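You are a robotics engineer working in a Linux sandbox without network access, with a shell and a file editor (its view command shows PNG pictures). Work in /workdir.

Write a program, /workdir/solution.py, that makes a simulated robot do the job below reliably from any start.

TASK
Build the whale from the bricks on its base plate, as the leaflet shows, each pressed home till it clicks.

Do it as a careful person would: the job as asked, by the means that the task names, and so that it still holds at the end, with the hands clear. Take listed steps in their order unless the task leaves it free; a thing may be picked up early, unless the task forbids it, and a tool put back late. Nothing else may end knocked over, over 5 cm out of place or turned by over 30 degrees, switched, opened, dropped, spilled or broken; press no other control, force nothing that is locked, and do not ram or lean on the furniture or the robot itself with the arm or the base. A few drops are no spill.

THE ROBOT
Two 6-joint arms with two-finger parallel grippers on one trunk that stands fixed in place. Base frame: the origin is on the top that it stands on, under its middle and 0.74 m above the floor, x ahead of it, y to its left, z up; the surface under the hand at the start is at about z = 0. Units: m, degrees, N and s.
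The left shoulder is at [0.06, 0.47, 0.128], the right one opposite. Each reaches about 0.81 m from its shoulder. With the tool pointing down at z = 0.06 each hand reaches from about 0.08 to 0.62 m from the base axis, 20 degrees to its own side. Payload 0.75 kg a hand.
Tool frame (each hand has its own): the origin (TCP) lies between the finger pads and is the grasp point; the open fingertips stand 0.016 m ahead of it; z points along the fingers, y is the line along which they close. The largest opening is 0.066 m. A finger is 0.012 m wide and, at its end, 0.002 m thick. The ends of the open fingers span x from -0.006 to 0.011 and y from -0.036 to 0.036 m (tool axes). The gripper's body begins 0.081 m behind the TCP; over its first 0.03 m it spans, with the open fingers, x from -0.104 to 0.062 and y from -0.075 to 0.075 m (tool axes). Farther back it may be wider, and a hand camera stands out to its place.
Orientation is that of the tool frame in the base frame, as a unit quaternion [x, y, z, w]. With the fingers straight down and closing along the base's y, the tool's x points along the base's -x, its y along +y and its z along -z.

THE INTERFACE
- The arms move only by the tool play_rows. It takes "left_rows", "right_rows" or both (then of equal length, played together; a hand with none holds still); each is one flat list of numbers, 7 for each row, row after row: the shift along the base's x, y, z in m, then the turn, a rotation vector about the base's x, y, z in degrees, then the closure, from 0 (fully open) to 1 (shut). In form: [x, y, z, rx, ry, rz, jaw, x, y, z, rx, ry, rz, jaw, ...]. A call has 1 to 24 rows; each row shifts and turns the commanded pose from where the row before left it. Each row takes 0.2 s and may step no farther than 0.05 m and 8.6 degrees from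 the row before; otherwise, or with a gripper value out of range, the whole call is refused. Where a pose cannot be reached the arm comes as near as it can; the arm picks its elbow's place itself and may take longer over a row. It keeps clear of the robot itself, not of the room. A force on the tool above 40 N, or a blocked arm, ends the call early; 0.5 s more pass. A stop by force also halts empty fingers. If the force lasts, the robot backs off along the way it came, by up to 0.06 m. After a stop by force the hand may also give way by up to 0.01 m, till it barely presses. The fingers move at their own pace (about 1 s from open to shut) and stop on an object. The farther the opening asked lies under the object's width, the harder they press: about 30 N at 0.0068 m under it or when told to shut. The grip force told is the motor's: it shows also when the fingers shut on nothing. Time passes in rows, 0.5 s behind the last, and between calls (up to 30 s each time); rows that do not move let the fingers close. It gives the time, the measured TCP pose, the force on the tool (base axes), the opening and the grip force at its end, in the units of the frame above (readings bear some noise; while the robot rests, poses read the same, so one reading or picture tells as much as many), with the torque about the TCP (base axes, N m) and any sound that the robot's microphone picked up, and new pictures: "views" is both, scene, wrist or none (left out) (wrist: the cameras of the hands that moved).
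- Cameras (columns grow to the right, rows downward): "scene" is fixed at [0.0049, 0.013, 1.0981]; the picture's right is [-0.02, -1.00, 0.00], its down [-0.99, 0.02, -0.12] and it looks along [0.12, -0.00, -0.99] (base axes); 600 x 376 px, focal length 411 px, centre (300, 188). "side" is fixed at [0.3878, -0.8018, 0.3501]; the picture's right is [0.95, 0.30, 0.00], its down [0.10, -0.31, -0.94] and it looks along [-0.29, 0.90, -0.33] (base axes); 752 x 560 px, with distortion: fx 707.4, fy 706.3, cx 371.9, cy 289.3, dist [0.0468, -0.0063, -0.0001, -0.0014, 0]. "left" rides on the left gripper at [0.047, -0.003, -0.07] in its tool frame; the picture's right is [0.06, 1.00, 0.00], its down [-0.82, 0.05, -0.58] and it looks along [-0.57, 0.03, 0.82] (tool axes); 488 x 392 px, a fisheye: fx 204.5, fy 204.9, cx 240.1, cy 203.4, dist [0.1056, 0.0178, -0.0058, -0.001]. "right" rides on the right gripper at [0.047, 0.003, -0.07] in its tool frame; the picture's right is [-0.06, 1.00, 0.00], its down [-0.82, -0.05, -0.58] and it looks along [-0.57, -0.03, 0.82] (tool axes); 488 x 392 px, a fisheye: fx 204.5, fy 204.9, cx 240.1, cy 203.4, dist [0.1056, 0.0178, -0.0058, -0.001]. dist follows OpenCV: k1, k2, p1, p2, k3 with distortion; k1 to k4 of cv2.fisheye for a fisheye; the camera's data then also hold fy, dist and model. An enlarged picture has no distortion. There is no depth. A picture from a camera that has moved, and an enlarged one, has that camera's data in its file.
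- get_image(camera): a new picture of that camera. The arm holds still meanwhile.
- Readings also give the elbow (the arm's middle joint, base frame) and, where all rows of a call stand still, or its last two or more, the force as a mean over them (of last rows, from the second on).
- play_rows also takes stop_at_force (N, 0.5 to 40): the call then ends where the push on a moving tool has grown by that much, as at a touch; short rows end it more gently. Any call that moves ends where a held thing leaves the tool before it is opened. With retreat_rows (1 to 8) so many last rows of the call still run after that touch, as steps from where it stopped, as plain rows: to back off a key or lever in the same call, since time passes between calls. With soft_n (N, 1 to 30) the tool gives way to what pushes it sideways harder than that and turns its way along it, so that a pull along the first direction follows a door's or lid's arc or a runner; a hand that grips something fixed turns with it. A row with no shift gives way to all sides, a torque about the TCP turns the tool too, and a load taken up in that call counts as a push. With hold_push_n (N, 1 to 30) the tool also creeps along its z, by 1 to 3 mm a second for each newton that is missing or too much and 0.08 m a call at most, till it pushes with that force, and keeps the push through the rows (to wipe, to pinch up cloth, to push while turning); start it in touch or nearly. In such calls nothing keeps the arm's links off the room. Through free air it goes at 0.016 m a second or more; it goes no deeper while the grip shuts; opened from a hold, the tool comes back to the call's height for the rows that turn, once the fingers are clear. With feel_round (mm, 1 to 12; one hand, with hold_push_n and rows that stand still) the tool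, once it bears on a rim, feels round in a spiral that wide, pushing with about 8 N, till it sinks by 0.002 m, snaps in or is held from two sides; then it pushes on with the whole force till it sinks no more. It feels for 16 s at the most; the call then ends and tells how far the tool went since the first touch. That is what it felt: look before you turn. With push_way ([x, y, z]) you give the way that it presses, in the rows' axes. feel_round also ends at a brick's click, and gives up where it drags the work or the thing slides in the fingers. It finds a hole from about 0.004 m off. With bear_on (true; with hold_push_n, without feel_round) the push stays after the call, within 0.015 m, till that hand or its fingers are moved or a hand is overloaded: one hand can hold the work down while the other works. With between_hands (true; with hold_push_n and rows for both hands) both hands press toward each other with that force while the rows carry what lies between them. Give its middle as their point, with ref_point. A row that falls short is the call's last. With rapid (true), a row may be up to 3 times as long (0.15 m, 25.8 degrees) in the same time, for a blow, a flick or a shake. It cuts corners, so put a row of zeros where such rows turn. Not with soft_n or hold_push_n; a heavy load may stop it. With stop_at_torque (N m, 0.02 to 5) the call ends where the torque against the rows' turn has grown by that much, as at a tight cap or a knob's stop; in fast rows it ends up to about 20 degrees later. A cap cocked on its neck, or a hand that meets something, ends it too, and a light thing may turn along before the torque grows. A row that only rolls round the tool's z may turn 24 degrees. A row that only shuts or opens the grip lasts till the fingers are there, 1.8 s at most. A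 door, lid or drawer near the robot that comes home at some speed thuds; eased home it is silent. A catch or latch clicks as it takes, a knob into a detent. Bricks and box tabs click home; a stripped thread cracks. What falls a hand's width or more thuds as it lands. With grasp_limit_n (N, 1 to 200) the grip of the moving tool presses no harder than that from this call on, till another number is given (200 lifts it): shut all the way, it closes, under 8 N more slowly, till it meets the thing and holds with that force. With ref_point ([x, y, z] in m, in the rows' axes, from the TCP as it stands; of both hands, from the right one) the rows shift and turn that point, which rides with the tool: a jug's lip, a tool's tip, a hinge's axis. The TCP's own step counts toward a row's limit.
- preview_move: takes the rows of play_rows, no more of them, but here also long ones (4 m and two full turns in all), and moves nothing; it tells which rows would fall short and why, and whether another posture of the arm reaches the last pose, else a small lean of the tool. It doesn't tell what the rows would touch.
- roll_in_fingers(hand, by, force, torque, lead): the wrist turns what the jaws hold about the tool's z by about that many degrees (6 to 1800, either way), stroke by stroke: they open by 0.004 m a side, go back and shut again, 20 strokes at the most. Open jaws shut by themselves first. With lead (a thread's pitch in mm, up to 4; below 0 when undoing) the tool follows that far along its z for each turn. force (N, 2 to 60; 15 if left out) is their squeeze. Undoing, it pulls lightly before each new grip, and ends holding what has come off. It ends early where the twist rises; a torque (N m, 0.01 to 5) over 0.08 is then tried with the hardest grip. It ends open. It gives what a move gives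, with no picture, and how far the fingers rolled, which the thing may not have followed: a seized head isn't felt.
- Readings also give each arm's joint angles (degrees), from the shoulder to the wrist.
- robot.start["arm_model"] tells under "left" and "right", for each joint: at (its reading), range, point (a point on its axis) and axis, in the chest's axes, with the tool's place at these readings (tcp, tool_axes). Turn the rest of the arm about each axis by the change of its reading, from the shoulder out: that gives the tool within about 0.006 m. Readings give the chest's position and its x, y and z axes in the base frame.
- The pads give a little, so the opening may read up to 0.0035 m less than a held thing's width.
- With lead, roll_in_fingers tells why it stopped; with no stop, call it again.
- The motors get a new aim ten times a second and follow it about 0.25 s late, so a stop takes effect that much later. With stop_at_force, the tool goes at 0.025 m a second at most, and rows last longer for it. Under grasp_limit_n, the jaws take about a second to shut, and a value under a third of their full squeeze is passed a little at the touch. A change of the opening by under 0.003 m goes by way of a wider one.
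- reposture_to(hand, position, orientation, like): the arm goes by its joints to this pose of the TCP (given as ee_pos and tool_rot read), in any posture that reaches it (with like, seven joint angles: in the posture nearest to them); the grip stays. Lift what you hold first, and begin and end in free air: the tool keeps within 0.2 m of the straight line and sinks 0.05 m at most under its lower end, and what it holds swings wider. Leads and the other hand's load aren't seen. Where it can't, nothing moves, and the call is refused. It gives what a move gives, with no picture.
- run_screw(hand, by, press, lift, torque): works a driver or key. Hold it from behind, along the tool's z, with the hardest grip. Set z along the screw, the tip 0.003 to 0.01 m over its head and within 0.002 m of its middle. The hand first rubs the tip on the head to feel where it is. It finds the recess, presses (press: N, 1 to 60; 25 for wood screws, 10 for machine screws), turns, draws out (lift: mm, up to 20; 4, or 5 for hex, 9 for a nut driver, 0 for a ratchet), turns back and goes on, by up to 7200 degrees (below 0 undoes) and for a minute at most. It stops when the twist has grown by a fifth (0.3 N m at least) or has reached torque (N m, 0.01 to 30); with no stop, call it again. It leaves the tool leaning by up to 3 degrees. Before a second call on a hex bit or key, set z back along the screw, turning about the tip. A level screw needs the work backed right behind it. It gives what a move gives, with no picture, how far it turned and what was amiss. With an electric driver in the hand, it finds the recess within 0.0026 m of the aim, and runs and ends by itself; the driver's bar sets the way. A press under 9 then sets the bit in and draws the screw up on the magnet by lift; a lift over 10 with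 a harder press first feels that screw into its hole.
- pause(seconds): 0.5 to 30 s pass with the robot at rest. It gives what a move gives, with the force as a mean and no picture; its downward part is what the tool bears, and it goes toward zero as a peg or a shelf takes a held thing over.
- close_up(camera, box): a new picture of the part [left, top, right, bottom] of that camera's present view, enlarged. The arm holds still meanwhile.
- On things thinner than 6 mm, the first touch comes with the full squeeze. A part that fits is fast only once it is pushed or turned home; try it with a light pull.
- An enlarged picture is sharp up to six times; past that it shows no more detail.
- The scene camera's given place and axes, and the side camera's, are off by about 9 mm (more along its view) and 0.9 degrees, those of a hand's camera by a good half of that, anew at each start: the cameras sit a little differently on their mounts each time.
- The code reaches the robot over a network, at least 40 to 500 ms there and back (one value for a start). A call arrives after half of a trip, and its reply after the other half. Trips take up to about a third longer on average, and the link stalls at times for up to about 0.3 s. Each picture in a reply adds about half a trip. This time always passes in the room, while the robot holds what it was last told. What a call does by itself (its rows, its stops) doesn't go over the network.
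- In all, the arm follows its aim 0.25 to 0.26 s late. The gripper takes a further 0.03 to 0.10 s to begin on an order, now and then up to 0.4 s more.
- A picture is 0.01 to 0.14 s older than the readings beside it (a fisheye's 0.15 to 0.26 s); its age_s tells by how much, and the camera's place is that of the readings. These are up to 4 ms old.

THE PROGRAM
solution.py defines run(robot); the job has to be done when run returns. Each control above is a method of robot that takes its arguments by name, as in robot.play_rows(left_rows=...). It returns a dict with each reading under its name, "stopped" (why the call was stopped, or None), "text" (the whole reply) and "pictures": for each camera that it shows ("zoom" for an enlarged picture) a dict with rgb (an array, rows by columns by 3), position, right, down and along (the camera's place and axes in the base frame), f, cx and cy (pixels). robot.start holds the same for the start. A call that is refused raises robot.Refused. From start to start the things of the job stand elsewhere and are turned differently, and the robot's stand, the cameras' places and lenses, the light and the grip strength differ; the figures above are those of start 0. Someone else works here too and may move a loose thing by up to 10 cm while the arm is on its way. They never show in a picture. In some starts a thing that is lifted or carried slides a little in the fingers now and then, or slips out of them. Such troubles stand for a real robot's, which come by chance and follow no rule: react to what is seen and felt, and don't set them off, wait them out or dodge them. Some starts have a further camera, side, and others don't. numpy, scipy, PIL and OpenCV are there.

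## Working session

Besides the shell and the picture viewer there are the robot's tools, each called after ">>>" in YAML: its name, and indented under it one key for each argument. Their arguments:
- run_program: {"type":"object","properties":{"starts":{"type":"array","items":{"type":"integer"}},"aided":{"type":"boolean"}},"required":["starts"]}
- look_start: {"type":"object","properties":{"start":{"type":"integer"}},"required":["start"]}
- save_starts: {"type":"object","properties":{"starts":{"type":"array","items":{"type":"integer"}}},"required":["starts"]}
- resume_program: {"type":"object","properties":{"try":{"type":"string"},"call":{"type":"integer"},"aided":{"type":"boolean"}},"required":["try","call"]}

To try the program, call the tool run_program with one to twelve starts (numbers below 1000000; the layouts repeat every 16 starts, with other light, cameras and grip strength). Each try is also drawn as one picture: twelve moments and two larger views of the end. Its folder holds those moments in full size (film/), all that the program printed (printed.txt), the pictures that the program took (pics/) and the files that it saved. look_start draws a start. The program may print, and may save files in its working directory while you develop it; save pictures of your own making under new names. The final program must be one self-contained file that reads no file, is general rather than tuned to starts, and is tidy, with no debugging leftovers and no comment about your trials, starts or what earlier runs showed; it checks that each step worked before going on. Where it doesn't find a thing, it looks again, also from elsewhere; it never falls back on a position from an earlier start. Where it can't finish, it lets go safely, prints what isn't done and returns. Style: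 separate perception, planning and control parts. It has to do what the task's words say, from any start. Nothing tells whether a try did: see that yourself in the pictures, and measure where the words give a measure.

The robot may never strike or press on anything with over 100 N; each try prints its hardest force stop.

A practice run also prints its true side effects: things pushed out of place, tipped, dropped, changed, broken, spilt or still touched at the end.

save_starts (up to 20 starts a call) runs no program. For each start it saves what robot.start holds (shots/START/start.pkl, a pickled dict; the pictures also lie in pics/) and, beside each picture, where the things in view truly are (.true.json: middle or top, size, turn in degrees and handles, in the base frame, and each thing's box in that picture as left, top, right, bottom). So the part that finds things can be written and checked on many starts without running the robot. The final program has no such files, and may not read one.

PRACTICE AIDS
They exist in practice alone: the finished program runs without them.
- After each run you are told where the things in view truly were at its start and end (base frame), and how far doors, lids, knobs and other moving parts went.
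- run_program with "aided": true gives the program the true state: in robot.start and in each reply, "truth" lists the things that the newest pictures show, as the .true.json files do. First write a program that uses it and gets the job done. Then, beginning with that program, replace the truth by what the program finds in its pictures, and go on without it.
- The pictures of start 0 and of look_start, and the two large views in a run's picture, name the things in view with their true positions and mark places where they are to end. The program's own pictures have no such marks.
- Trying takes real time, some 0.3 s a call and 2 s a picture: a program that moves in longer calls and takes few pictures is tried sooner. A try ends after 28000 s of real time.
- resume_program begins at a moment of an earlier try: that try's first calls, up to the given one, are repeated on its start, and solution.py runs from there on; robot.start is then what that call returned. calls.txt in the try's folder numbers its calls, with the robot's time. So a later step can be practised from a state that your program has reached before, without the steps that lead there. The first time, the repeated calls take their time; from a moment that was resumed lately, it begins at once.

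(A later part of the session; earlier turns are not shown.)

```bash
cd /workdir && cat src/d_scan.py src/e_table.py
```

```text
# =============================================================================
# Perception: finding the board, the base plate and the loose parts in a picture
# =============================================================================

WORK_AREA = np.array([[-0.08, -0.62], [0.56, 0.66]])
GROUND_LEVEL = 15 * MM
LEAST_PATCH = 300 * MM ** 2
FAIR_FIT, GOOD_FIT = 0.42, 0.52


# Colours as log(red/green), log(blue/green) and log brightness, each relative to the wood and the board.
# Every colour runs from how it looks in shade to how it looks in glare.
COLOURS = {
    "white": [(-0.15, 0.25, 0.15), (-0.13, 0.25, 0.7)],
    "grey": [(-0.2, 0.3, -0.5), (-0.2, 0.3, -0.1), (-0.17, 0.3, 0.1)],
    "red": [(1.3, 0.25, -0.9), (0.65, 0.25, -0.3), (0.1, 0.22, 0.4)],
    "blue": [(-1.3, 1.2, -1.3), (-0.7, 1.0, -0.6), (-0.4, 0.8, -0.25), (-0.25, 0.48, 0.1)],
    "light blue": [(-0.8, 0.65, -0.3), (-0.5, 0.5, 0.1), (-0.32, 0.4, 0.45)],
}
COLOUR_SPREAD = np.array([0.1, 0.1, 0.25])


def colour_distance(tints, colour):
    stops = np.array(COLOURS[colour])
    track = np.concatenate([np.linspace(p, q, 6) for p, q in zip(stops, stops[1:])])
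    return np.linalg.norm((np.asarray(tints)[..., None, :] - track) / COLOUR_SPREAD, axis=-1).min(-1)


class Ground:
    """A picture laid out on the table's plane, with its cells sorted into bare, green and other."""

    CELL = 1.25 * MM

    def __init__(self, picture, hidden=None, area=WORK_AREA):
        self.picture, self.eye = picture, picture.frame[:3, 3]
        x, y = (np.arange(low, high, self.CELL) for low, high in np.transpose(area))
        self.points = np.dstack([*np.meshgrid(x, y), np.full((len(y), len(x)), GROUND_LEVEL)])
        seen = apply(inverse(picture.frame), self.points)
        pixels = picture.project(seen)
        self.visible = picture.contains(pixels) & (seen[..., 2] > 0)
        if hidden is not None:
            coarse = self.visible[::3, ::3].copy()
            coarse[coarse] = ~hidden(seen[::3, ::3][coarse])
            self.visible &= np.repeat(np.repeat(coarse, 3, 0), 3, 1)[:len(y), :len(x)]
        tone = np.log(cv2.GaussianBlur(sample(picture.rgb, pixels).astype(np.float32), (0, 0), 1.0) + 6)
        tints = np.dstack([tone[..., 0] - tone[..., 1], tone[..., 2] - tone[..., 1], tone.mean(2)])
        tan = self.visible & (np.abs(tints[..., 0] - 0.22) < 0.25) & (np.abs(tints[..., 1] + 0.42) < 0.28)
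        self.tints = tints - (np.median(tints[tan], 0) if tan.any() else (0.13, -0.3, 4.7))
        red, blue, light = np.moveaxis(self.tints, 2, 0)
        self.green = self.visible & (red < -0.17) & (blue < -0.1)
        self.other = self.visible & (((blue - 0.5 * red > 0.15) & (light > -0.7))
                                     | (blue - red > 0.95) | ((red > 0.2) & (blue > 0.08)))
        self.bare = self.visible & ~self.other & (blue - 0.5 * red < 0.15) & (light > -1.2)

    def around(self, patch, margin=40):
        """The piece of the ground round a patch, and the patch in it."""
        x, y, width, height = cv2.boundingRect(patch.astype(np.uint8))
        window = np.s_[max(y - margin, 0):y + height + margin, max(x - margin, 0):x + width + margin]
        piece = copy.copy(self)
        for name in ("points", "visible", "tints", "green", "other", "bare"):
            setattr(piece, name, getattr(self, name)[window])
        return piece, patch[window]

    def cells(self, points):
        """Where points (base frame) appear on the plane, as columns and rows."""
        rays = points - self.eye
        flat = self.eye[:2] + rays[..., :2] * (GROUND_LEVEL - self.eye[2]) / rays[..., 2:]
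        return (flat - self.points[0, 0, :2]) / self.CELL

    def at(self, mask, points):
        """The mask's value where each point appears; False outside the piece of ground."""
        columns, rows = np.round(self.cells(points)).astype(int).T
        inside = (columns >= 0) & (columns < mask.shape[1]) & (rows >= 0) & (rows < mask.shape[0])
        return inside & mask[rows * inside, columns * inside]

    def shows_bare(self, point):
        """Whether the picture shows that nothing lies at that point."""
        column, row = np.round(self.cells(point)).astype(int)
        window = self.bare[max(row - 6, 0):max(row + 7, 0), max(column - 6, 0):max(column + 7, 0)]
        return window.sum() > 0.9 * 13 ** 2

    def silhouette(self, body, place):
        corners = apply(place, body.corners())
        hull = cv2.convexHull(np.round(self.cells(np.r_[corners, corners + (0, 0, STUD_H / 2)])).astype(np.int32))
        return cv2.fillConvexPoly(np.zeros(self.visible.shape, np.uint8), hull, 1) > 0

    def patches(self, mask):
        """The connected pieces of a mask, without specks and threads."""
        mask = (mask & self.visible).astype(np.uint8)
        mask = cv2.morphologyEx(mask, cv2.MORPH_CLOSE, np.ones((3, 3), np.uint8))
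        mask = cv2.morphologyEx(mask, cv2.MORPH_OPEN, np.ones((7, 7), np.uint8))
        count, labels, stats, _ = cv2.connectedComponentsWithStats(mask)
        return [labels == k for k in range(1, count) if stats[k, cv2.CC_STAT_AREA] * self.CELL ** 2 > LEAST_PATCH]

    def middle(self, patch, height):
        """The point at that height which is seen in the middle of the patch."""
        ray = self.points[patch].mean(0) - self.eye
        return self.eye + ray * (height - self.eye[2]) / ray[2]


def fit_standing(picture, body, place, level, reach, yaws, hidden=None, lifts=(0.0,), cell=0.8 * MM,
                 height_spread=3 * MM, keep=2):
    """Best fit of a body that stands upright near `place` (base frame). The fit's pose is in the camera's frame."""
    start = inverse(picture.frame) @ place
    spread = information_of((10 * MM, 10 * MM, height_spread), (1.5 * DEG, 1.5 * DEG, 10 * DEG), start[:3, :3])
    found = search_edges(picture, body, start, level, reach, yaws, lifts, hidden, cell, keep)
    return max((fit_edges(picture, body, p, spread, hidden) for _, p in found), key=lambda fit: fit.score)


def upright(place, z=None):
    return flat_pose(place[0, 3], place[1, 3], place[2, 3] if z is None else z, yaw_of(place))


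def find_board(picture):
    """The board's pose, with its y pointing away from the robot, and the score of the match."""
    place = flat_pose(*WORK_AREA.mean(0), 0, -np.pi / 2)
    for cell, reach, turn, step in ((4 * MM, 0.2, 30, 1.0), (1.2 * MM, 0.012, 1.2, 0.2)):
        score, found = search_edges(picture, Board(), inverse(picture.frame) @ place, Board.RIM_TOP, reach,
                                    np.arange(-turn, turn + step / 2, step) * DEG, cell=cell, keep=1)[0]
        place = picture.frame @ found
    return place, score


def floor_at(board, point):
    inside = (np.abs(apply(inverse(board), point)[:2]) < Board.HALF).all()
    return Board.FLOOR if inside else 0.0


def fit_assembly(picture, body, place, reach, yaws, hidden=None, lifts=(0.0,)):
    """Fit of the base plate with all that is on it, near `place`; it may be off by a whole number of studs."""
    start = inverse(picture.frame) @ place
    spread = information_of((10 * MM, 10 * MM, 5 * MM), (2 * DEG, 2 * DEG, 10 * DEG), start[:3, :3])
    return max((fit_edges(picture, body, found, spread, hidden, widths=(1.5, 0.7, 0.3), spacing=1.8)
                for _, found in search_edges(picture, body, start, PLATE_H + STUD_H / 2, reach, yaws, lifts, hidden, MM)),
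               key=lambda fit: fit.score)


def green_misfit(ground, body, place):
    """The share of the base plate's border where green is seen outside it, or bare board inside it."""
    wrong = seen = 0
    eye = apply(inverse(place), ground.eye)
    for margin, mask in ((8 * MM, ground.green), (-8 * MM, ground.bare & ~ground.green)):
        points = ring_round(BASE_PLATE.shape, margin, 4 * MM) + (0, 0, PLATE_H + 0.5 * MM)
        points = points[~Body(body.members[1:]).hides(eye, points, 2 * MM)]
        wrong += ground.at(mask, apply(place, points)).sum()
        seen += ground.at(ground.visible, apply(place, points)).sum()
    return wrong / seen if seen > 30 else 1.0


def fit_to_green(ground, body, place, hidden):
    """Fit of the assembly to within one stud, then the stud at which its outline and its colour agree best."""
    picture = ground.picture
    fit = fit_assembly(picture, body, place, 12 * MM, np.arange(-6, 7, 2) * DEG, hidden, (-5 * MM, 0, 5 * MM))
    shifted = [fit.pose @ pose((i * PITCH, j * PITCH, 0)) for i in range(-4, 5) for j in range(-3, 4)]
    spread = information_of(5 * MM, 2 * DEG)
    fits = []
    for start in sorted(shifted, key=lambda start: green_misfit(ground, body, picture.frame @ start))[:3]:
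        fit = fit_edges(picture, body, start, spread, hidden, widths=(1.2, 0.6, 0.3), spacing=1.8)
        fit.score = (fit.score + fit.kind_scores[0]) / 2 - green_misfit(ground, body, picture.frame @ fit.pose)
        fits.append(fit)
    return max(fits, key=lambda fit: fit.score)


def find_assembly(ground, body, last, hidden=None):
    """Look for the base plate where it was last, and then wherever the picture is green."""
    best = Fit(np.eye(4)) if last is None else fit_to_green(ground, body, last, hidden)
    heading = 0.0 if last is None else yaw_of(last)
    green = cv2.morphologyEx(ground.green.astype(np.uint8), cv2.MORPH_CLOSE, np.ones((41, 41), np.uint8))
    for patch in sorted(ground.patches(green > 0), key=np.sum)[:-3:-1]:
        if best.score < GOOD_FIT and patch.sum() * ground.CELL ** 2 > np.prod(BASE_PLATE.shape.half):
            middle, sides, angle = cv2.minAreaRect(ground.points[patch][:, :2].astype(np.float32))
            yaw = (angle + 90 * (sides[0] < sides[1])) * DEG
            for turn in (0, np.pi / 2):
                place = flat_pose(*middle, Board.FLOOR, heading + wrap(yaw + turn - heading, np.pi))
                best = max(best, fit_to_green(ground, body, place, hidden), key=lambda fit: fit.score)
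    return best


def grown(mask, cells):
    return cv2.dilate(mask.astype(np.uint8), np.ones((2 * cells + 1,) * 2, np.uint8)) > 0


class Sighting:
    """A loose part as it was seen: for each kind that it may be, a score and a pose."""

    SURE = 1.1

    def __init__(self, middle, tint, guesses, whole):
        self.tint, self.guesses, self.whole = tint, guesses, whole
        self.kind = max(guesses, key=lambda kind: guesses[kind][0], default=None)
        self.score, self.pose = guesses[self.kind] if guesses else (0.0, pose(middle))
        self.known = self.score > self.SURE
        self.inspected = False

    def distance(self, point):
        return np.linalg.norm(self.pose[:2, 3] - point[:2])

    def doubt(self, kind):
        """How unlikely it is that this is a part of the given kind."""
        if self.inspected:
            return 0.0 if self.known and self.kind is kind else np.inf
        if self.known and self.whole:
            return self.score - self.guesses.get(kind, (0.0,))[0]
        return 0.15 + 0.1 * colour_distance(self.tint, kind.colour)


def identify(ground, patch, board, hidden):
    """Try every kind of part on a patch; a score sums how well edges, silhouette, studs and colour agree."""
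    whole = ground.visible[grown(patch, 3)].mean() > 0.97
    floor = floor_at(board, ground.middle(patch, GROUND_LEVEL))
    alike = {colour: (colour_distance(ground.tints[patch][::7], colour) < 3).mean() for colour in COLOURS}
    guesses = {}
    for kind in LOOSE_KINDS:
        shape = kind.shape
        place = pose(np.r_[ground.middle(patch, floor + 0.6 * shape.height)[:2], floor])
        share = patch.sum() / max(ground.silhouette(kind.body, place).sum(), 1)
        if share * alike[kind.colour] < (0.3 if whole else 0.15) or share < (0.55 if whole else 0.3):
            continue
        yaws = np.arange(0, shape.symmetry - 1e-3, min(12 * DEG, 3.5 * MM / shape.half[0]))
        reach = 8 * MM if whole and share < 1.4 else 35 * MM
        fit = fit_standing(ground.picture, kind.body, place, shape.height, reach, yaws, hidden)
        place = ground.picture.frame @ fit.pose
        outline = ground.silhouette(kind.body, place) & ground.visible
        both = outline & patch
        if both.any():
            off_colour = colour_distance(np.median(ground.tints[both], 0), kind.colour)
            overlap = 0.6 * both.sum() / (outline | patch).sum() + 0.4 * both.sum() / outline.sum()
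            studs = 0.08 * len(shape.studs) * (fit.kind_scores[1] - 0.35)
            guesses[kind] = (fit.score + overlap + studs - 0.03 * min(off_colour, 4) ** 2, place)
    return Sighting(ground.middle(patch, GROUND_LEVEL), np.median(ground.tints[patch], 0), guesses, whole)


def find_parts(ground, board, hidden=None, wanted=lambda point: True):
    """Sightings of the loose parts in the picture; a patch that fits no kind counts only if it lies by itself."""
    sightings = []
    patches = [ground.around(patch) for patch in ground.patches(ground.other)]
    while patches:
        piece, patch = patches.pop()
        middle = piece.middle(patch, GROUND_LEVEL)
        border = grown(patch, 6) & ~grown(patch, 2) & piece.visible
        apart = piece.bare[border].sum() / max(border.sum(), 1)
        behind = apply(inverse(board), middle)[1] > Board.HALF[1] + 10 * MM
        if patch.sum() * piece.CELL ** 2 > 0.009 or behind or apart < 0.55 or not wanted(middle):
            continue
        sighting = identify(piece, patch, board, hidden)
        if sighting.known:
            taken = grown(piece.silhouette(sighting.kind.body, sighting.pose), 4)
            patches += [(piece, rest) for rest in piece.patches(patch & ~taken)]
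        if sighting.known or (apart > 0.9 and middle[0] > WORK_AREA[0, 0] + 0.03 and patch.sum() * piece.CELL ** 2 < 0.005):
            sightings.append(sighting)
    return sightings


# =============================================================================
# Perception: the map of the table
# =============================================================================

class Table:
    """What is known of the table: the board, the base plate with the steps done on it, and the loose parts.

    The cameras disagree by some millimetres, so the whole map is shifted onto the view of the hand at work.
    """

    SAME_PLACE = 22 * MM

    def __init__(self):
        self.board = self.base = self.overview = None
        self.built, self.loose = [], []
        self.scene_shift = np.eye(4)
        self.slack = 55 * MM

    @property
    def assembly(self):
        return Body([(BASE_PLATE.shape, np.eye(4))] + [(step.kind.shape, step.seat) for step in self.built])

    def standing(self, place):
        """The pose of a thing that stands flat on whatever is under that place."""
        return upright(place, floor_at(self.board, place[:3, 3]))

    def candidates(self, kind):
        return sorted((part for part in self.loose if part.doubt(kind) < 0.7), key=lambda part: part.doubt(kind))

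    def see_from_above(self, picture):
        """Take stock from the overhead picture."""
        picture.frame = self.scene_shift @ picture.frame
        board, score = find_board(picture)
        if score < FAIR_FIT:
            return
        self.board = upright(board, 0.0)
        fit = find_assembly(Ground(picture), self.assembly, self.base)
        hidden = None
        if fit.score > FAIR_FIT:
            self.base = self.standing(picture.frame @ fit.pose)
            hidden = cover((self.assembly, fit.pose, 3 * MM))
        self.overview = Ground(picture, hidden)
        self._update(self.overview, find_parts(self.overview, self.board, hidden))
        shot("scene", picture, (self.assembly, fit), *[(p.kind.body, Fit(inverse(picture.frame) @ p.pose, p.score)) for p in self.loose if p.kind], board=self.board, built=len(self.built))  #DBG
        log("scene board %.2f %s base %.2f %s" % (score, show(self.board), fit.score, show(self.base)), self.loose)  #DBG

    def see_base(self, picture, covers):
        """The fit of the base plate in a hand camera's picture, or None."""
        hidden = cover(*covers)
        fit = find_assembly(Ground(picture, hidden), self.assembly, self.base, hidden)
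        shot("base", picture, (self.assembly, fit), covers=[(_desc(b), p, m) for b, p, m in covers], base=self.base, board=self.board)  #DBG
        return fit if fit.score > FAIR_FIT else None

    def see_from_hand(self, picture, covers, middle, radius, base_fit=None):
        """Take stock of what a hand camera shows round `middle`. Returns the sightings, nearest first."""
        base = inverse(picture.frame) @ self.base if base_fit is None else base_fit.pose
        hidden = cover(*covers, (self.assembly, base, 4 * MM))
        ground = Ground(picture, hidden, [middle[:2] - radius - 0.06, middle[:2] + radius + 0.06])
        sightings = find_parts(ground, self.board, hidden, lambda point: np.linalg.norm((point - middle)[:2]) < radius)
        sightings.sort(key=lambda part: part.distance(middle))
        seen = [(part.kind, part.pose) for part in sightings if part.known and part.whole]
        if base_fit is not None:
            seen.insert(0, (BASE_PLATE, picture.frame @ base))
        self.register(seen)
        self._update(ground, sightings)
        shot("scan", picture, *[(p.kind.body, Fit(inverse(picture.frame) @ p.pose, p.score)) for p in sightings if p.kind], covers=[(_desc(b), p, m) for b, p, m in covers], base=self.base, board=self.board, built=len(self.built), middle=middle, radius=radius)  #DBG
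        log("scan", sightings)  #DBG
        return sightings

    def register(self, seen):
        """Shift the map by the step that most of the seen (kind, pose) pairs agree on; a long one needs more."""
        mapped = [(part.kind, part.pose) for part in self.loose if part.known] + [(BASE_PLATE, self.base)]
        steps = np.array([(place - old)[:2, 3] for kind, place in seen for other, old in mapped
                          if other.colour == kind.colour]).reshape(-1, 2)
        agree = np.linalg.norm(steps[:, None] - steps, axis=2) < 8 * MM
        merit = agree.sum(1) - np.linalg.norm(steps, axis=1) / self.slack
        if len(steps) and merit.max() > 0:
            shift = pose(np.r_[steps[agree[merit.argmax()]][0], 0])
            log("shift", shift[:2, 3] / MM, agree[merit.argmax()].sum())  #DBG
            self.board, self.base, self.scene_shift = shift @ self.board, shift @ self.base, shift @ self.scene_shift
            for part in self.loose:
                part.pose = shift @ part.pose
            self.slack = 16 * MM
        if seen and seen[0][0] is BASE_PLATE:
            self.base = self.standing(seen[0][1])

    def _update(self, ground, sightings):
        self.loose = [part for part in self.loose if not ground.shows_bare(part.pose[:3, 3] + (0, 0, PLATE_H))]
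        for sighting in sightings:
            others = [part for part in self.loose if part.distance(sighting.pose[:3, 3]) > self.SAME_PLACE]
            if sighting.whole or len(others) == len(self.loose):
                self.loose = others + [sighting]

    def forget(self, part):
        self.loose = [other for other in self.loose if other is not part]

    def note(self, kind, place):
        """A part has been put down there."""
        self.loose.append(Sighting(place[:3, 3], np.array(COLOURS[kind.colour][1]), {kind: (2.0, place)}, True))
```

```bash
cd /workdir && cat src/f_plan.py
```

```text
# =============================================================================
# Planning: what is in the way
# =============================================================================

LOOSE_TOP = Board.FLOOR + BRICK_H + STUD_H
HEADROOM = 12 * MM


def hand_down(x, y, z, yaw):
    """Fingertip pose with the fingers straight down; at yaw 0 they close along y, the camera on the -x side."""
    return flat_pose(x, y, z, yaw) @ pose(rotation=np.diag([-1.0, 1.0, -1.0]))


def hand_yaw(tips):
    return np.arctan2(-tips[0, 1], tips[1, 1])


def lean_of(tips):
    """How the hand is turned from upright, as a rotation vector in its own axes."""
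    return rotvec(hand_down(0, 0, 0, hand_yaw(tips))[:3, :3].T @ tips[:3, :3])


def raised(place, height):
    return pose((0, 0, height)) @ place


def hand_points(opening):
    """Points on the outside of the hand, in the fingertips' frame."""
    half = [(x, opening / 2 + TIP_THICK + TAPER_OUT * h, -h)
            for h in np.array([0, 3, 6, 10, 15, 22, 32, 45, 60]) * MM
            for x in (-TIP_HALF - TAPER_FAR * h, 0, TIP_HALF + TAPER_NEAR * h)]
    half += [(x, min(opening / 2, PITCH + 3 * MM), 0) for x in (-TIP_HALF, TIP_HALF)]
    half += [(0.062, 0.02, -0.074), (0.035, 0.02, -0.074), (0.062, 0.03, -0.097), (0.025, 0.075, -0.097),
             (-0.025, 0.075, -0.097), (0.0, 0.075, -0.097), (-0.04, 0.045, -0.097), (-0.07, 0.027, -0.097),
             (-0.104, 0.025, -0.097), (-0.104, 0.0, -0.097)]
    return np.r_[half, np.multiply(half, (1, -1, 1))]


class Obstacles:
    """Upright boxes with rounded corners that stand on the table: (pose, half sizes, corner radius, top)."""

    def __init__(self, boxes):
        places, halves, radii, tops = zip(*boxes)
        self.back = np.array([inverse(upright(place))[:2] for place in places])
        self.half, self.radius, self.top = np.array(halves), np.array(radii), np.array(tops)

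    def gaps(self, points):
        """Sideways distance of each point from each box."""
        beyond = np.abs(np.einsum("nij,...j->...ni", self.back[..., :2], points[..., :2]) + self.back[..., 3])
        beyond -= self.half
        return np.linalg.norm(np.maximum(beyond, 0), axis=-1) + np.minimum(beyond.max(-1), 0) - self.radius

    def room(self, points):
        """The least clearance of a set of points; height above a box counts for more than distance from it."""
        return np.maximum(self.gaps(points), 3 * (points[..., 2:] - self.top)).min((-1, -2))

    def lift_over(self, points, margin):
        """How far a set of points has to rise to pass over all boxes that are nearer than the margin."""
        return np.where(self.gaps(points) < margin, self.top - points[..., 2:], -1.0).max((-1, -2))


def part_box(shape, place):
    radius = shape.half[0] if shape.form == "round" else 0.0
    return place, shape.half - radius, radius, place[2, 3] + shape.height + STUD_H


def assembly_boxes(table):
    return [part_box(shape, table.base @ seat) for shape, seat in table.assembly.members]


def low_obstacles(table, reaches, apart_from=None):
    """The whale, the loose parts, the board's rim and the feet of the arms."""
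    boxes = [] if isinstance(apart_from, Body) else assembly_boxes(table)
    for part in table.loose:
        if part is not apart_from:
            shape = part.kind.shape if part.known else BLUE_2X2.shape
            boxes.append(part_box(shape, table.standing(part.pose)))
    for axis, sign in itertools.product((0, 1), (-1, 1)):
        middle, half = np.zeros(3), Board.HALF.copy()
        middle[axis], half[axis] = sign * (half[axis] - Board.RIM_WIDTH / 2), Board.RIM_WIDTH / 2
        boxes.append((table.board @ pose(middle), half, 0.0, Board.RIM_TOP))
    return Obstacles(boxes + [(pose(reach.shoulder), (0, 0), 0.1, 0.015) for reach in reaches])


def tall_obstacles(table, reaches):
    """The leaflet, which leans back behind the board, the robot's mast and the columns of its arms."""
    boxes = [(pose((x, 0, 0)), (0, 0), radius, top) for x, radius, top in (
        (0, 0.048, 0.065), (0, 0.032, 0.11), (-0.008, 0.023, 0.135), (-0.02, 0.023, 0.17), (-0.06, 0.045, 1.0))]
    boxes += [(pose(reach.shoulder), (0, 0), radius, top) for reach in reaches
              for radius, top in ((0.062, 0.075), (0.048, 0.18))]
    for top in np.arange(0.02, 0.29, 0.02):
        front = Board.HALF[1] + 14 * MM + 0.5 * (top - 0.01)
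        boxes.append((table.board @ pose((0, front + 0.1, 0)), (0.26, 0.1), 0.0, top))
    return Obstacles(boxes)


class Reach:
    """Where an arm can hold its hand upright."""

    MOST_TWIST = 163 * DEG
    NEAREST = 0.125

    def __init__(self, chain):
        self.shoulder = chain.shoulder
        wrist = chain.points[4]
        self.length = np.linalg.norm(chain.points[2] - self.shoulder) + np.linalg.norm(wrist - chain.points[2])
        self.hand = np.linalg.norm(chain.tool[:3, 3] - wrist) + TIP_AHEAD

    def bearing(self, point):
        return np.arctan2(point[..., 1] - self.shoulder[1], point[..., 0] - self.shoulder[0])

    def spare(self, point):
        """How much farther the arm could stretch with the fingertips at that point; below 0 where it can't."""
        radius = np.linalg.norm((point - self.shoulder)[..., :2], axis=-1)
        farthest = np.sqrt(np.maximum(self.length ** 2 - (point[..., 2] + self.hand - self.shoulder[2]) ** 2, 0))
        return np.where(radius < self.NEAREST, -1.0, farthest - radius)

    def under_wrist(self, tips):
        """Where the fingertips would be if the hand were set upright about its wrist."""
        return tips[..., :3, 3] - self.hand * (tips[..., :3, 2] + (0, 0, 1))

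    def twist(self, tips):
        return wrap(hand_yaw(tips) - self.bearing(tips[:3, 3]))

    def towards(self, point, spare):
        """The point, or the nearest one to it that the arm reaches with so much to spare."""
        out = (point - self.shoulder) * (1, 1, 0)
        return point + unit(out) * min(self.spare(point) - spare, 0) if np.linalg.norm(out) > self.NEAREST else point


# =============================================================================
# Planning: grasps, places to put a part down, and routes
# =============================================================================

class Grasp:
    """A way to take a part: the fingertips' pose in its frame. Only a plain grasp serves to seat the part."""

    OPENINGS = np.array([46, 42, 38]) * MM

    def __init__(self, tips, oddities):
        self.tips, self.oddities, self.plain = tips, oddities, oddities == 0
        self.opening = self.OPENINGS[0]

    def fit_in(self, place, obstacles):
        """Choose the opening that leaves most room on both sides of the fingers, and return that room."""
        rooms = [min(obstacles.room(apply(place @ self.tips, hand_points(opening))), opening / 2 - PITCH)
                 for opening in self.OPENINGS]
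        self.opening = self.OPENINGS[np.argmax(rooms)]
        return max(rooms)


def grasps_of(shape, plain_only=False):
    """Across the part's width. The odd ones lean, or sit off its middle, high up, or askew on a round part."""
    turns = np.arange(0, 360, 90 if shape.columns == 2 and shape.form != "slope" else 180)
    skews = (0, 22.5, 45, 67.5) if shape.form == "round" else (0,)
    if shape.height > PLATE_H:
        spots = [(0, shape.height - 11 * MM), (-7 * MM * (shape.form == "slope"), shape.height - 4 * MM)]
    else:
        spots = [(0, 2.4 * MM)]
    if shape.columns > 2:
        spots += [(sign * (shape.half[0] - 12 * MM), spots[0][1]) for sign in (-1, 1)]
    grasps = []
    for turn, skew, lean, spot in itertools.product(turns, skews, (0, -20, 20), spots):
        oddities = (skew != 0) + 2 * (lean != 0) + (spot != spots[0])
        if oddities == 0 or not plain_only:
            tips = hand_down(spot[0], 0, spot[1] + 0.7 * MM * (lean != 0), (turn + skew) * DEG)
            grasps.append(Grasp(tips @ pose(rotation=rot((0, lean * DEG, 0))), oddities))
    return grasps


class Planner:
    """Weighs the ways to do a step. A cost is infinite where a thing can't be done."""

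    LEAST_ROOM = 2.0 * MM
    MOST_STRAIN = 1.6
    HOVER = 35 * MM

    def __init__(self, table, reaches):
        self.table, self.reaches = table, reaches
        self.low, self.tall = low_obstacles(table, reaches), tall_obstacles(table, reaches)

    def strain(self, reach, tips):
        """The cost of working with the hand there: for a stretched arm, a twisted wrist and tall things close by."""
        spare = reach.spare(reach.under_wrist(raised(tips, 25 * MM)))
        twist = abs(reach.twist(tips))
        if spare < 3 * MM or twist > reach.MOST_TWIST:
            return np.inf
        room = self.tall.room(apply(tips, hand_points(Grasp.OPENINGS[0])))
        if room < 2 * MM:
            return np.inf
        return 3 * max(1 - spare / (55 * MM), 0) ** 2 + 0.1 * twist + 1.5 * max(1 - room / (30 * MM), 0) ** 2

    def seating(self, reach, step, grip):
        """The cost of seating a part that is held at `grip` (fingertips in its frame), and the seat's best turn."""
        options = []
        for turn in np.arange(0, 2 * np.pi - 1e-3, step.kind.shape.symmetry):
            seat = step.seat @ flat_pose(0, 0, 0, turn)
            if abs((inverse(step.seat) @ seat @ grip)[1, 1]) > 0.9:
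                options.append((self.strain(reach, self.table.base @ seat @ grip), seat))
        return min(options, key=lambda option: option[0], default=(np.inf, step.seat))

    def best_seater(self, step):
        """The least cost of seating the step's part, and the arm that has it."""
        grasps = grasps_of(step.kind.shape, plain_only=True)
        return min(((self.seating(reach, step, grasp.tips)[0], reach) for reach in self.reaches for grasp in grasps),
                   key=lambda option: option[0])

    def taking(self, reach, grasp, place, obstacles, wanted_room=LEAST_ROOM):
        cost = self.strain(reach, place @ grasp.tips)
        if cost == np.inf:
            return cost
        room = grasp.fit_in(place, obstacles)
        return cost + 2 * max(1 - room / (6 * MM), 0) ** 2 if room >= wanted_room else np.inf

    def fetching(self, step, part, reaches, relay_cost, wanted_room):
        """The best way to take the part: (arm's reach, grasp, whether it goes straight to its seat), or None."""
        obstacles = low_obstacles(self.table, self.reaches, part)
        place = self.table.standing(part.pose)
        by_relay = relay_cost + self.best_seater(step)[0]
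        best, best_cost = None, np.inf
        for reach in reaches:
            for grasp in grasps_of(step.kind.shape):
                direct = self.seating(reach, step, grasp.tips)[0] if grasp.plain else np.inf
                cost = min(direct, by_relay + 0.3 * grasp.oddities)
                cost += self.taking(reach, grasp, place, obstacles, wanted_room)
                if cost < best_cost:
                    best, best_cost = (reach, grasp, direct <= by_relay), cost
        return best

    def viewpoint(self, point, reaches):
        """The arm and hand pose for a look at whatever lies at that point."""
        options = []
        for reach, yaw in itertools.product(reaches, np.arange(-180, 180, 45) * DEG):
            for back in (0.0, 0.04, 0.08):
                at = np.r_[point[:2] - back * np.array([np.cos(yaw), np.sin(yaw)]), LOOSE_TOP + self.HOVER]
                tips = hand_down(*reach.towards(at, 15 * MM), yaw)
                options.append((self.strain(reach, tips) + 30 * np.linalg.norm((tips[:3, 3] - point)[:2]), reach, tips))
        return min(options, key=lambda option: option[0])[1:]

    def free_spot(self, step, grip, giver, taker, origin):
        """Where the giver can put down a part that it holds at `grip` so that the taker can take it to its seat."""
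        shape = step.kind.shape
        spots = np.array([(x, y, 0.0) for x in np.arange(0.04, 0.5, 0.012) for y in np.arange(-0.4, 0.41, 0.012)])
        spare = np.minimum(*(reach.spare(spots + (0, 0, 0.04)) for reach in (giver, taker)))
        room = np.minimum(self.low.room(spots[:, None]), self.tall.room(spots[:, None] + (0, 0, 0.1)) - 0.05)
        rough = (3 * np.maximum(1 - spare / (55 * MM), 0) ** 2 + np.linalg.norm((spots - origin)[:, :2], axis=1)
                 + 6 * np.maximum(1 - room / (shape.half[0] + 22 * MM), 0) ** 2)
        rough[(spare < 3 * MM) | (room < PITCH + 4 * MM)] = np.inf
        grasps = [grasp for grasp in grasps_of(shape, True) if self.seating(taker, step, grasp.tips)[0] < np.inf]
        best, best_cost = None, np.inf
        for index in np.argsort(rough)[:60:2]:
            for yaw in np.arange(0, 360, 30) * DEG:
                place = self.table.standing(flat_pose(*spots[index], yaw))
                outline = np.r_[apply(place, ring_round(shape)), apply(place @ grip, hand_points(44 * MM))]
                room = self.low.room(outline)
                cost = (0.3 * rough[index] + self.strain(giver, place @ grip) + 6 * max(1 - room / (18 * MM), 0) ** 2)
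                if room > 4 * MM and cost < best_cost:
                    cost += min((self.taking(taker, grasp, place, self.low) for grasp in grasps), default=0.0)
                    if cost < best_cost:
                        best, best_cost = place, cost
        return best

    def better_place_for_base(self, steps, allowed):
        """A shift of the base plate that brings the seats of these steps into easier reach, or None."""
        def cost_at(shift):
            table = copy.copy(self.table)
            table.base = pose(shift) @ table.base
            planner = Planner(table, self.reaches)
            return max(min(planner.best_seater(step)[0], 10) for step in steps) + 10 * np.linalg.norm(shift)

        cost = cost_at(np.zeros(3))
        if cost < self.MOST_STRAIN:
            return None
        others = low_obstacles(self.table, self.reaches, self.table.assembly)
        feet = apply(self.table.base, ring_round(BASE_PLATE.shape))
        shifts = [length * way for length in np.arange(15 * MM, allowed + MM, 15 * MM) for way in circle(12)[0]
                  if others.room(feet + np.linspace(0.3, 1, 4)[:, None, None] * length * way).min() > 3 * MM]
        best = min(shifts, key=cost_at, default=None)
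        return best if best is not None and cost_at(best) < cost - 0.3 else None

    def route(self, reach, start, goal, points):
        """Fingertip poses from start to goal, above all that is low and clear of all that is tall.

        `points` outline the hand and its load in the fingertips' frame.
        """
        ends = start[:3, 3], goal[:3, 3]
        twists = reach.twist(start), reach.twist(goal)
        whale = Obstacles(assembly_boxes(self.table))
        vias = [np.mean(ends, 0)] + [np.array([x, y, 0]) for x in np.arange(0.12, 0.4, 0.06)
                                     for y in reach.shoulder[1] * np.arange(0, 0.9, 0.125)]
        best, best_cost = None, np.inf
        for via in vias:
            marks = np.r_[0, np.cumsum([np.linalg.norm((via - end)[:2]) for end in ends])] + (0, 1e-6, 2e-6)
            if marks[-1] > best_cost:
                continue
            count = int(max(marks[-1] / 0.025, abs(twists[1] - twists[0]) / (6 * DEG))) + 2
            way = np.linspace(0, marks[-1], count)
            path = np.array([np.interp(way, marks, values) for values in zip(ends[0], via, ends[1])]).T
            yaws = reach.bearing(path) + np.linspace(*twists, count)
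            leans = np.linspace(lean_of(start), lean_of(goal), count)
            places = np.array([hand_down(x, y, 0, yaw) @ pose(rotation=rot(lean))
                               for (x, y, _), yaw, lean in zip(path, yaws, leans)])
            swept = np.array([apply(place, points) for place in places])
            needed = np.maximum(whale.lift_over(swept, 12 * MM), LOOSE_TOP - swept[..., 2].min(1)) + HEADROOM
            needed = (needed - np.maximum(np.abs(way[:, None] - way) - 0.02, 0)).max(1)
            places[:, 2, 3] = heights = np.maximum(needed, np.linspace(ends[0][2], ends[1][2], count))
            room = self.tall.room(swept + heights[:, None, None] * (0, 0, 1))
            wanted = np.minimum(30 * MM, np.minimum(room[0] + way / 2, room[-1] + way[::-1] / 2))
            cost = (marks[-1] + np.abs(np.diff(heights)).sum() + 20 * np.maximum(wanted - room, 0).max()
                    + 30 * np.maximum(2 * MM - reach.spare(reach.under_wrist(places)), 0).max())
            if cost < best_cost:
                best, best_cost = list(places), cost
        return best + [goal]
```

```bash
cd /workdir && cat src/g_arm.py src/z_debug.py
```

```text
# =============================================================================
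# Control: one arm
# =============================================================================

class Setback(Exception):
    """Something did not go as planned."""


class Arm:
    """Moves the fingertips of one arm, allowing for the joints' offsets, friction and softness."""

    PLAY = np.array([0.28, 0.65, 0.35, 0.12, 0.15, 0.3]) * DEG
    FINEST = np.array([0.02, 0.04, 0.04, 0.04, 0.04, 0.1]) * DEG
    STIFFNESS = np.array([43, 265, 227, 10, 37, 10.4])
    SHOULDER, SHOULDER_AND_WRIST = 1, [1, 3, 4, 5]
    ROW_SHIFT, ROW_TURN, MOST_ROWS = 0.048, 8.4 * DEG, 24

    def __init__(self, robot, side):
        self.robot, self.side = robot, side
        self.chain = Chain(robot.start, side)
        self.reach = Reach(self.chain)
        self.calibration = Calibration(self.chain)
        self.lens = Picture(robot.start["pictures"][side])
        self.told_mount = inverse(self.chain.forward(self.chain.home)[0]) @ self.lens.frame
        self.mount = self.told_mount
        self.aim = None
        self.load = self.held = None
        self.clicked = False
        self._read(robot.start)
        self.set_opening(self.opening)

    # --- state ---------------------------------------------------------------

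    def _read(self, reply):
        tcp = pose(reply[self.side + "_ee_pos"], Rotation.from_quat(reply[self.side + "_tool_rot"]).as_matrix())
        guess = np.array(reply[self.side + "_joint angles"])[Chain.JOINTS] * DEG
        self.joints = self.chain.solve(tcp @ TCP_TO_TIPS, guess)[0]
        self.opening = reply[self.side + "_grip_width"]
        self._listen(reply)
        self.force = np.array(reply[self.side + "_force"])  #DBG
        STATE["clock"] = reply["clock"]  #DBG

    def _listen(self, reply):
        self.clicked |= any(line.startswith("heard") and "click" in line for line in reply["text"].splitlines())
        if "heard" in reply["text"]: log(*[l for l in reply["text"].splitlines() if "heard" in l])  #DBG

    def tips_at(self, joints):
        return self.chain.forward(joints + self.calibration.offsets)[0]

    @property
    def tips(self):
        return self.tips_at(self.joints)

    @property
    def camera(self):
        return self.tips @ self.mount

    @property
    def grips_a_part(self):
        return self.closure == 1 and abs(self.opening - 2 * PITCH) < 5 * MM

    def outline(self):
        """Points round the hand and the part in it, in the fingertips' frame."""
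        points = hand_points(max(self.opening, (1 - self.closure) * OPEN_WIDTH))
        return points if self.load is None else np.r_[points, apply(self.held, ring_round(self.load.shape))]

    def joints_for(self, tips, near):
        offsets = self.calibration.offsets
        return self.chain.solve(tips, near + offsets)[0] - offsets

    def trimmed(self, tips, near):
        """Joint angles that give the place and heading of `tips` by shoulder and wrist alone.

        These joints are the easiest to move by a fraction of a millimetre; the hand leans a little for it.
        """
        joints, free = near.copy(), np.ix_([0, 1, 2, 5], self.SHOULDER_AND_WRIST)
        for _ in range(2):
            now, jacobian = self.chain.forward(joints + self.calibration.offsets)
            joints[self.SHOULDER_AND_WRIST] += np.linalg.solve(jacobian[free], difference(tips, now)[[0, 1, 2, 5]])
        return joints

    # --- rows ----------------------------------------------------------------

    def _aims(self, path):
        """The motors' aims along a path of joint angles: a turning joint is led by the play that friction leaves."""
        aims, last, lead, idle = [], self.joints, np.zeros(6), np.zeros(6)
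        for joints in path:
            turning = np.abs(joints - last) > self.FINEST
            idle = np.where(turning, 0, idle + 1)
            lead = np.where(turning, np.sign(joints - last) * self.PLAY, lead * (idle < 2))
            last = np.where(turning, joints, last)
            aims.append(joints + lead)
        return aims

    def _play(self, aims, pressing=False, **options):
        """Play one row for each aim. The last aim is kept while the hand presses on something."""
        places = [self.chain.forward(joints)[0] @ inverse(TCP_TO_TIPS)
                  for joints in [self.joints if self.aim is None else self.aim] + aims]
        rows = []
        for here, there in zip(places, places[1:]):
            step = difference(there, here)
            count = 1 + int(max(np.linalg.norm(step[:3]) / self.ROW_SHIFT, np.linalg.norm(step[3:]) / self.ROW_TURN))
            rows += [[*(step[:3] / count), *(step[3:] / count / DEG), self.closure]] * count
        before = (self.joints, self.aim)  #DBG
        self.aim = None
        for batch in np.array_split(rows, 1 + (len(rows) - 1) // self.MOST_ROWS):
            reply = self.robot.play_rows(**{self.side + "_rows": batch.ravel().tolist()}, **options)
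            self._read(reply)
            if reply["stopped"]:
                raise Setback("the %s arm was stopped: %s" % (self.side, reply["stopped"]))
            if self.load is not None and not self.grips_a_part:
                raise Setback("the %s slipped out of the fingers" % self.load.name)
        self.aim = aims[-1] if pressing else None
        STATE["moves"].append((self.side, STATE["clock"], before, np.array(aims), self.joints, pressing, self.force))  #DBG

    # --- in free air ---------------------------------------------------------

    def follow(self, places, step=0.04):
        """Carry the fingertips through the poses, by straight pieces."""
        path, here = [self.joints], self.tips
        for there in places:
            change = difference(there, here)
            count = 1 + int(max(np.linalg.norm(change[:3]) / step, np.linalg.norm(change[3:]) / (7.5 * DEG)))
            for k in range(1, count + 1):
                path.append(self.joints_for(nudged(here, change * k / count), path[-1]))
            here = there
        self._play(self._aims(path[1:] + [path[-1]] * 2))
        log("  follow %s n%d miss %s F %s" % (self.side, len(path), show(difference(here, self.tips)), self.force))  #DBG

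    def rise(self, height):
        self.follow([raised(self.tips, height)], 12 * MM)

    def trim(self, tips):
        self._play(self._aims([self.trimmed(tips, self.joints)] * 3))
        log("  trim miss %s" % show(difference(tips, self.tips)))  #DBG

    def set_opening(self, opening):
        """The fingers go to this opening with the next move."""
        self.closure = float(np.clip(1 - opening / OPEN_WIDTH, 0, 1))

    def grip(self, opening):
        self.set_opening(opening)
        self._play([self.joints])

    # --- in touch ------------------------------------------------------------

    def _give(self, force):
        """How far past their places the joints have to be aimed for the fingertips to push down with that force."""
        jacobian = self.chain.forward(self.joints + self.calibration.offsets)[1]
        return -force * jacobian[2] / self.STIFFNESS * (0, 1, 1, 0, 0, 0)

    def hop(self, tips, force, lift=3 * MM):
        """Lift clear by the shoulder, shift by the wrist, and come down at `tips` with a light force."""
        goal = self.trimmed(tips, self.joints)
        clear, over = self.joints.copy(), self.trimmed(raised(tips, lift), goal)[self.SHOULDER]
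        clear[self.SHOULDER] = min(clear[self.SHOULDER], over)
        above = goal.copy()
        above[self.SHOULDER] = clear[self.SHOULDER]
        aims = self._aims([clear] * (1 if self.aim is None else 2) + [above] * 3 + [(above + goal) / 2, goal])
        self._play(aims + [aims[-1] + self._give(force)], pressing=True)
        log("  hop way", (goal - clear) / DEG, "left", (goal - self.joints) / DEG, "F", self.force)  #DBG

    def press(self, force, travel):
        """Push straight down with that force, on a thing that may give way by `travel`."""
        start = self.joints if self.aim is None else self.aim
        aim = self.trimmed(raised(self.tips, -travel), self.joints) + self._give(force)
        aim[self.SHOULDER] += self.PLAY[self.SHOULDER]
        self._play(list(np.linspace(start, aim, 7)[1:]) + [aim], pressing=True)
        log("  press %.0f F" % force, self.force, "click", self.clicked)  #DBG

    def relax(self):
        if self.aim is not None:
            self._play(list(np.linspace(self.aim, self.joints, 4)[1:]))

    # --- the hand's camera ---------------------------------------------------

    def look(self, points=None):
        """An enlarged picture of the given points (base frame), or of all that is under the hand."""
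        middle, half = self.lens.size * (0.5, 0.36), 122
        if points is not None:
            pixels = self.lens.project(apply(inverse(self.camera), points))
            low, high = np.maximum(pixels.min(0) - 6, 0), np.minimum(pixels.max(0) + 6, self.lens.size)
            half = np.clip((high - low).max() / 2, 42, half)
            middle = np.clip((low + high) / 2, half + 16, self.lens.size - half - 16)
        reply = self.robot.close_up(camera=self.side, box=[int(v) for v in np.r_[middle - half, middle + half]])
        self._listen(reply)
        picture = Picture(reply["pictures"]["zoom"])
        self.joints = self.chain.solve(picture.frame @ inverse(self.told_mount), self.joints)[0]
        picture.frame = self.camera
        return picture

    def covers(self, margin=0.7 * MM):
        """What the hand itself hides from its camera: the fingers and the part between them."""
        back = inverse(self.mount)
        fingers = [(Fingers(self.opening), back, margin)]
        return fingers if self.load is None else fingers + [(self.load.body, back @ self.held, margin)]

    def learn_from(self, fit, track=None, floor=None):
        """Correct the joints' offsets by a look at a flat thing; returns that thing's pose in the base frame."""
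        self.calibration.add(object() if track is None else track, self.joints, self.mount @ fit.pose, floor)
        return self.camera @ fit.pose

    def find_own_fingers(self):
        """Measure where the camera sits on the hand; returns the score of the match."""
        pictures = []
        for opening in (60 * MM, 30 * MM):
            self.grip(opening)
            span = apply(self.tips, [(0, -0.045, 0), (0, 0.045, 0), (0, 0, -0.02)])
            pictures.append((self.look(span), self.opening))
        place, score = find_fingertips(pictures, inverse(self.told_mount))
        shot("fingers", pictures[0][0], (Fingers(pictures[0][1]), Fit(place, score)))  #DBG
        log("fingers %.2f" % score, show(difference(inverse(place), self.told_mount)))  #DBG
        return inverse(place), score


import pickle
np.set_printoptions(linewidth=220, suppress=True, precision=2)
STATE = {"clock": 0, "shots": [], "log": [], "n": 0, "moves": [], "setbacks": 0, "most": 4, "until": 1500}
def log(*a): STATE["log"].append("%5.0f " % STATE["clock"] + " ".join(str(x) for x in a))
def show(p):
    if p is None: return "None"
    if np.ndim(p) == 1: return "(%.1f %.1f %.1f | %.1f %.1f %.1f)" % (*(p[:3] / MM), *(p[3:] / DEG))
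    down = p[2, 2] < 0
    return "(%.0f %.0f %.1f y%.0f t%.1f)" % (*(p[:3, 3] / MM), (hand_yaw(p) if down else yaw_of(p)) / DEG, np.arccos(min(abs(p[2, 2]), 1)) / DEG)
Sighting.__repr__ = lambda s: "%s%s %.2f %s" % ("" if s.whole else "~", s.kind.name if s.kind else "?", s.score, show(s.pose))
def _desc(b):
    if isinstance(b, Fingers): return b.gap * 2
    return [(s.columns, s.rows, s.height, s.form, p) for s, p in b.members]
def shot(tag, pic, *items, **extra):
    if getattr(pic, "shot", None) is None:
        pic.shot = dict(n=STATE["n"], tag=tag, jpg=cv2.imencode(".jpg", pic.rgb, [1, 93])[1], frame=pic.frame, focal=pic.focal, centre=pic.centre, model=pic.model, dist=pic.dist, items=[], extra=extra)
        STATE["shots"].append(pic.shot); STATE["n"] += 1
        log("  #%d %s" % (pic.shot["n"], tag))
    pic.shot["items"] += [(tag, _desc(b), f.pose, f.score) for b, f in items]
def save():
    open("log.txt", "w").write("\n".join(STATE["log"]) + "\n")
    pickle.dump(STATE["moves"], open("moves.pkl", "wb"))
    if STATE["shots"]:
        pickle.dump(STATE["shots"], open("shots%03d.pkl" % STATE["shots"][0]["n"], "wb")); STATE["shots"] = []
```

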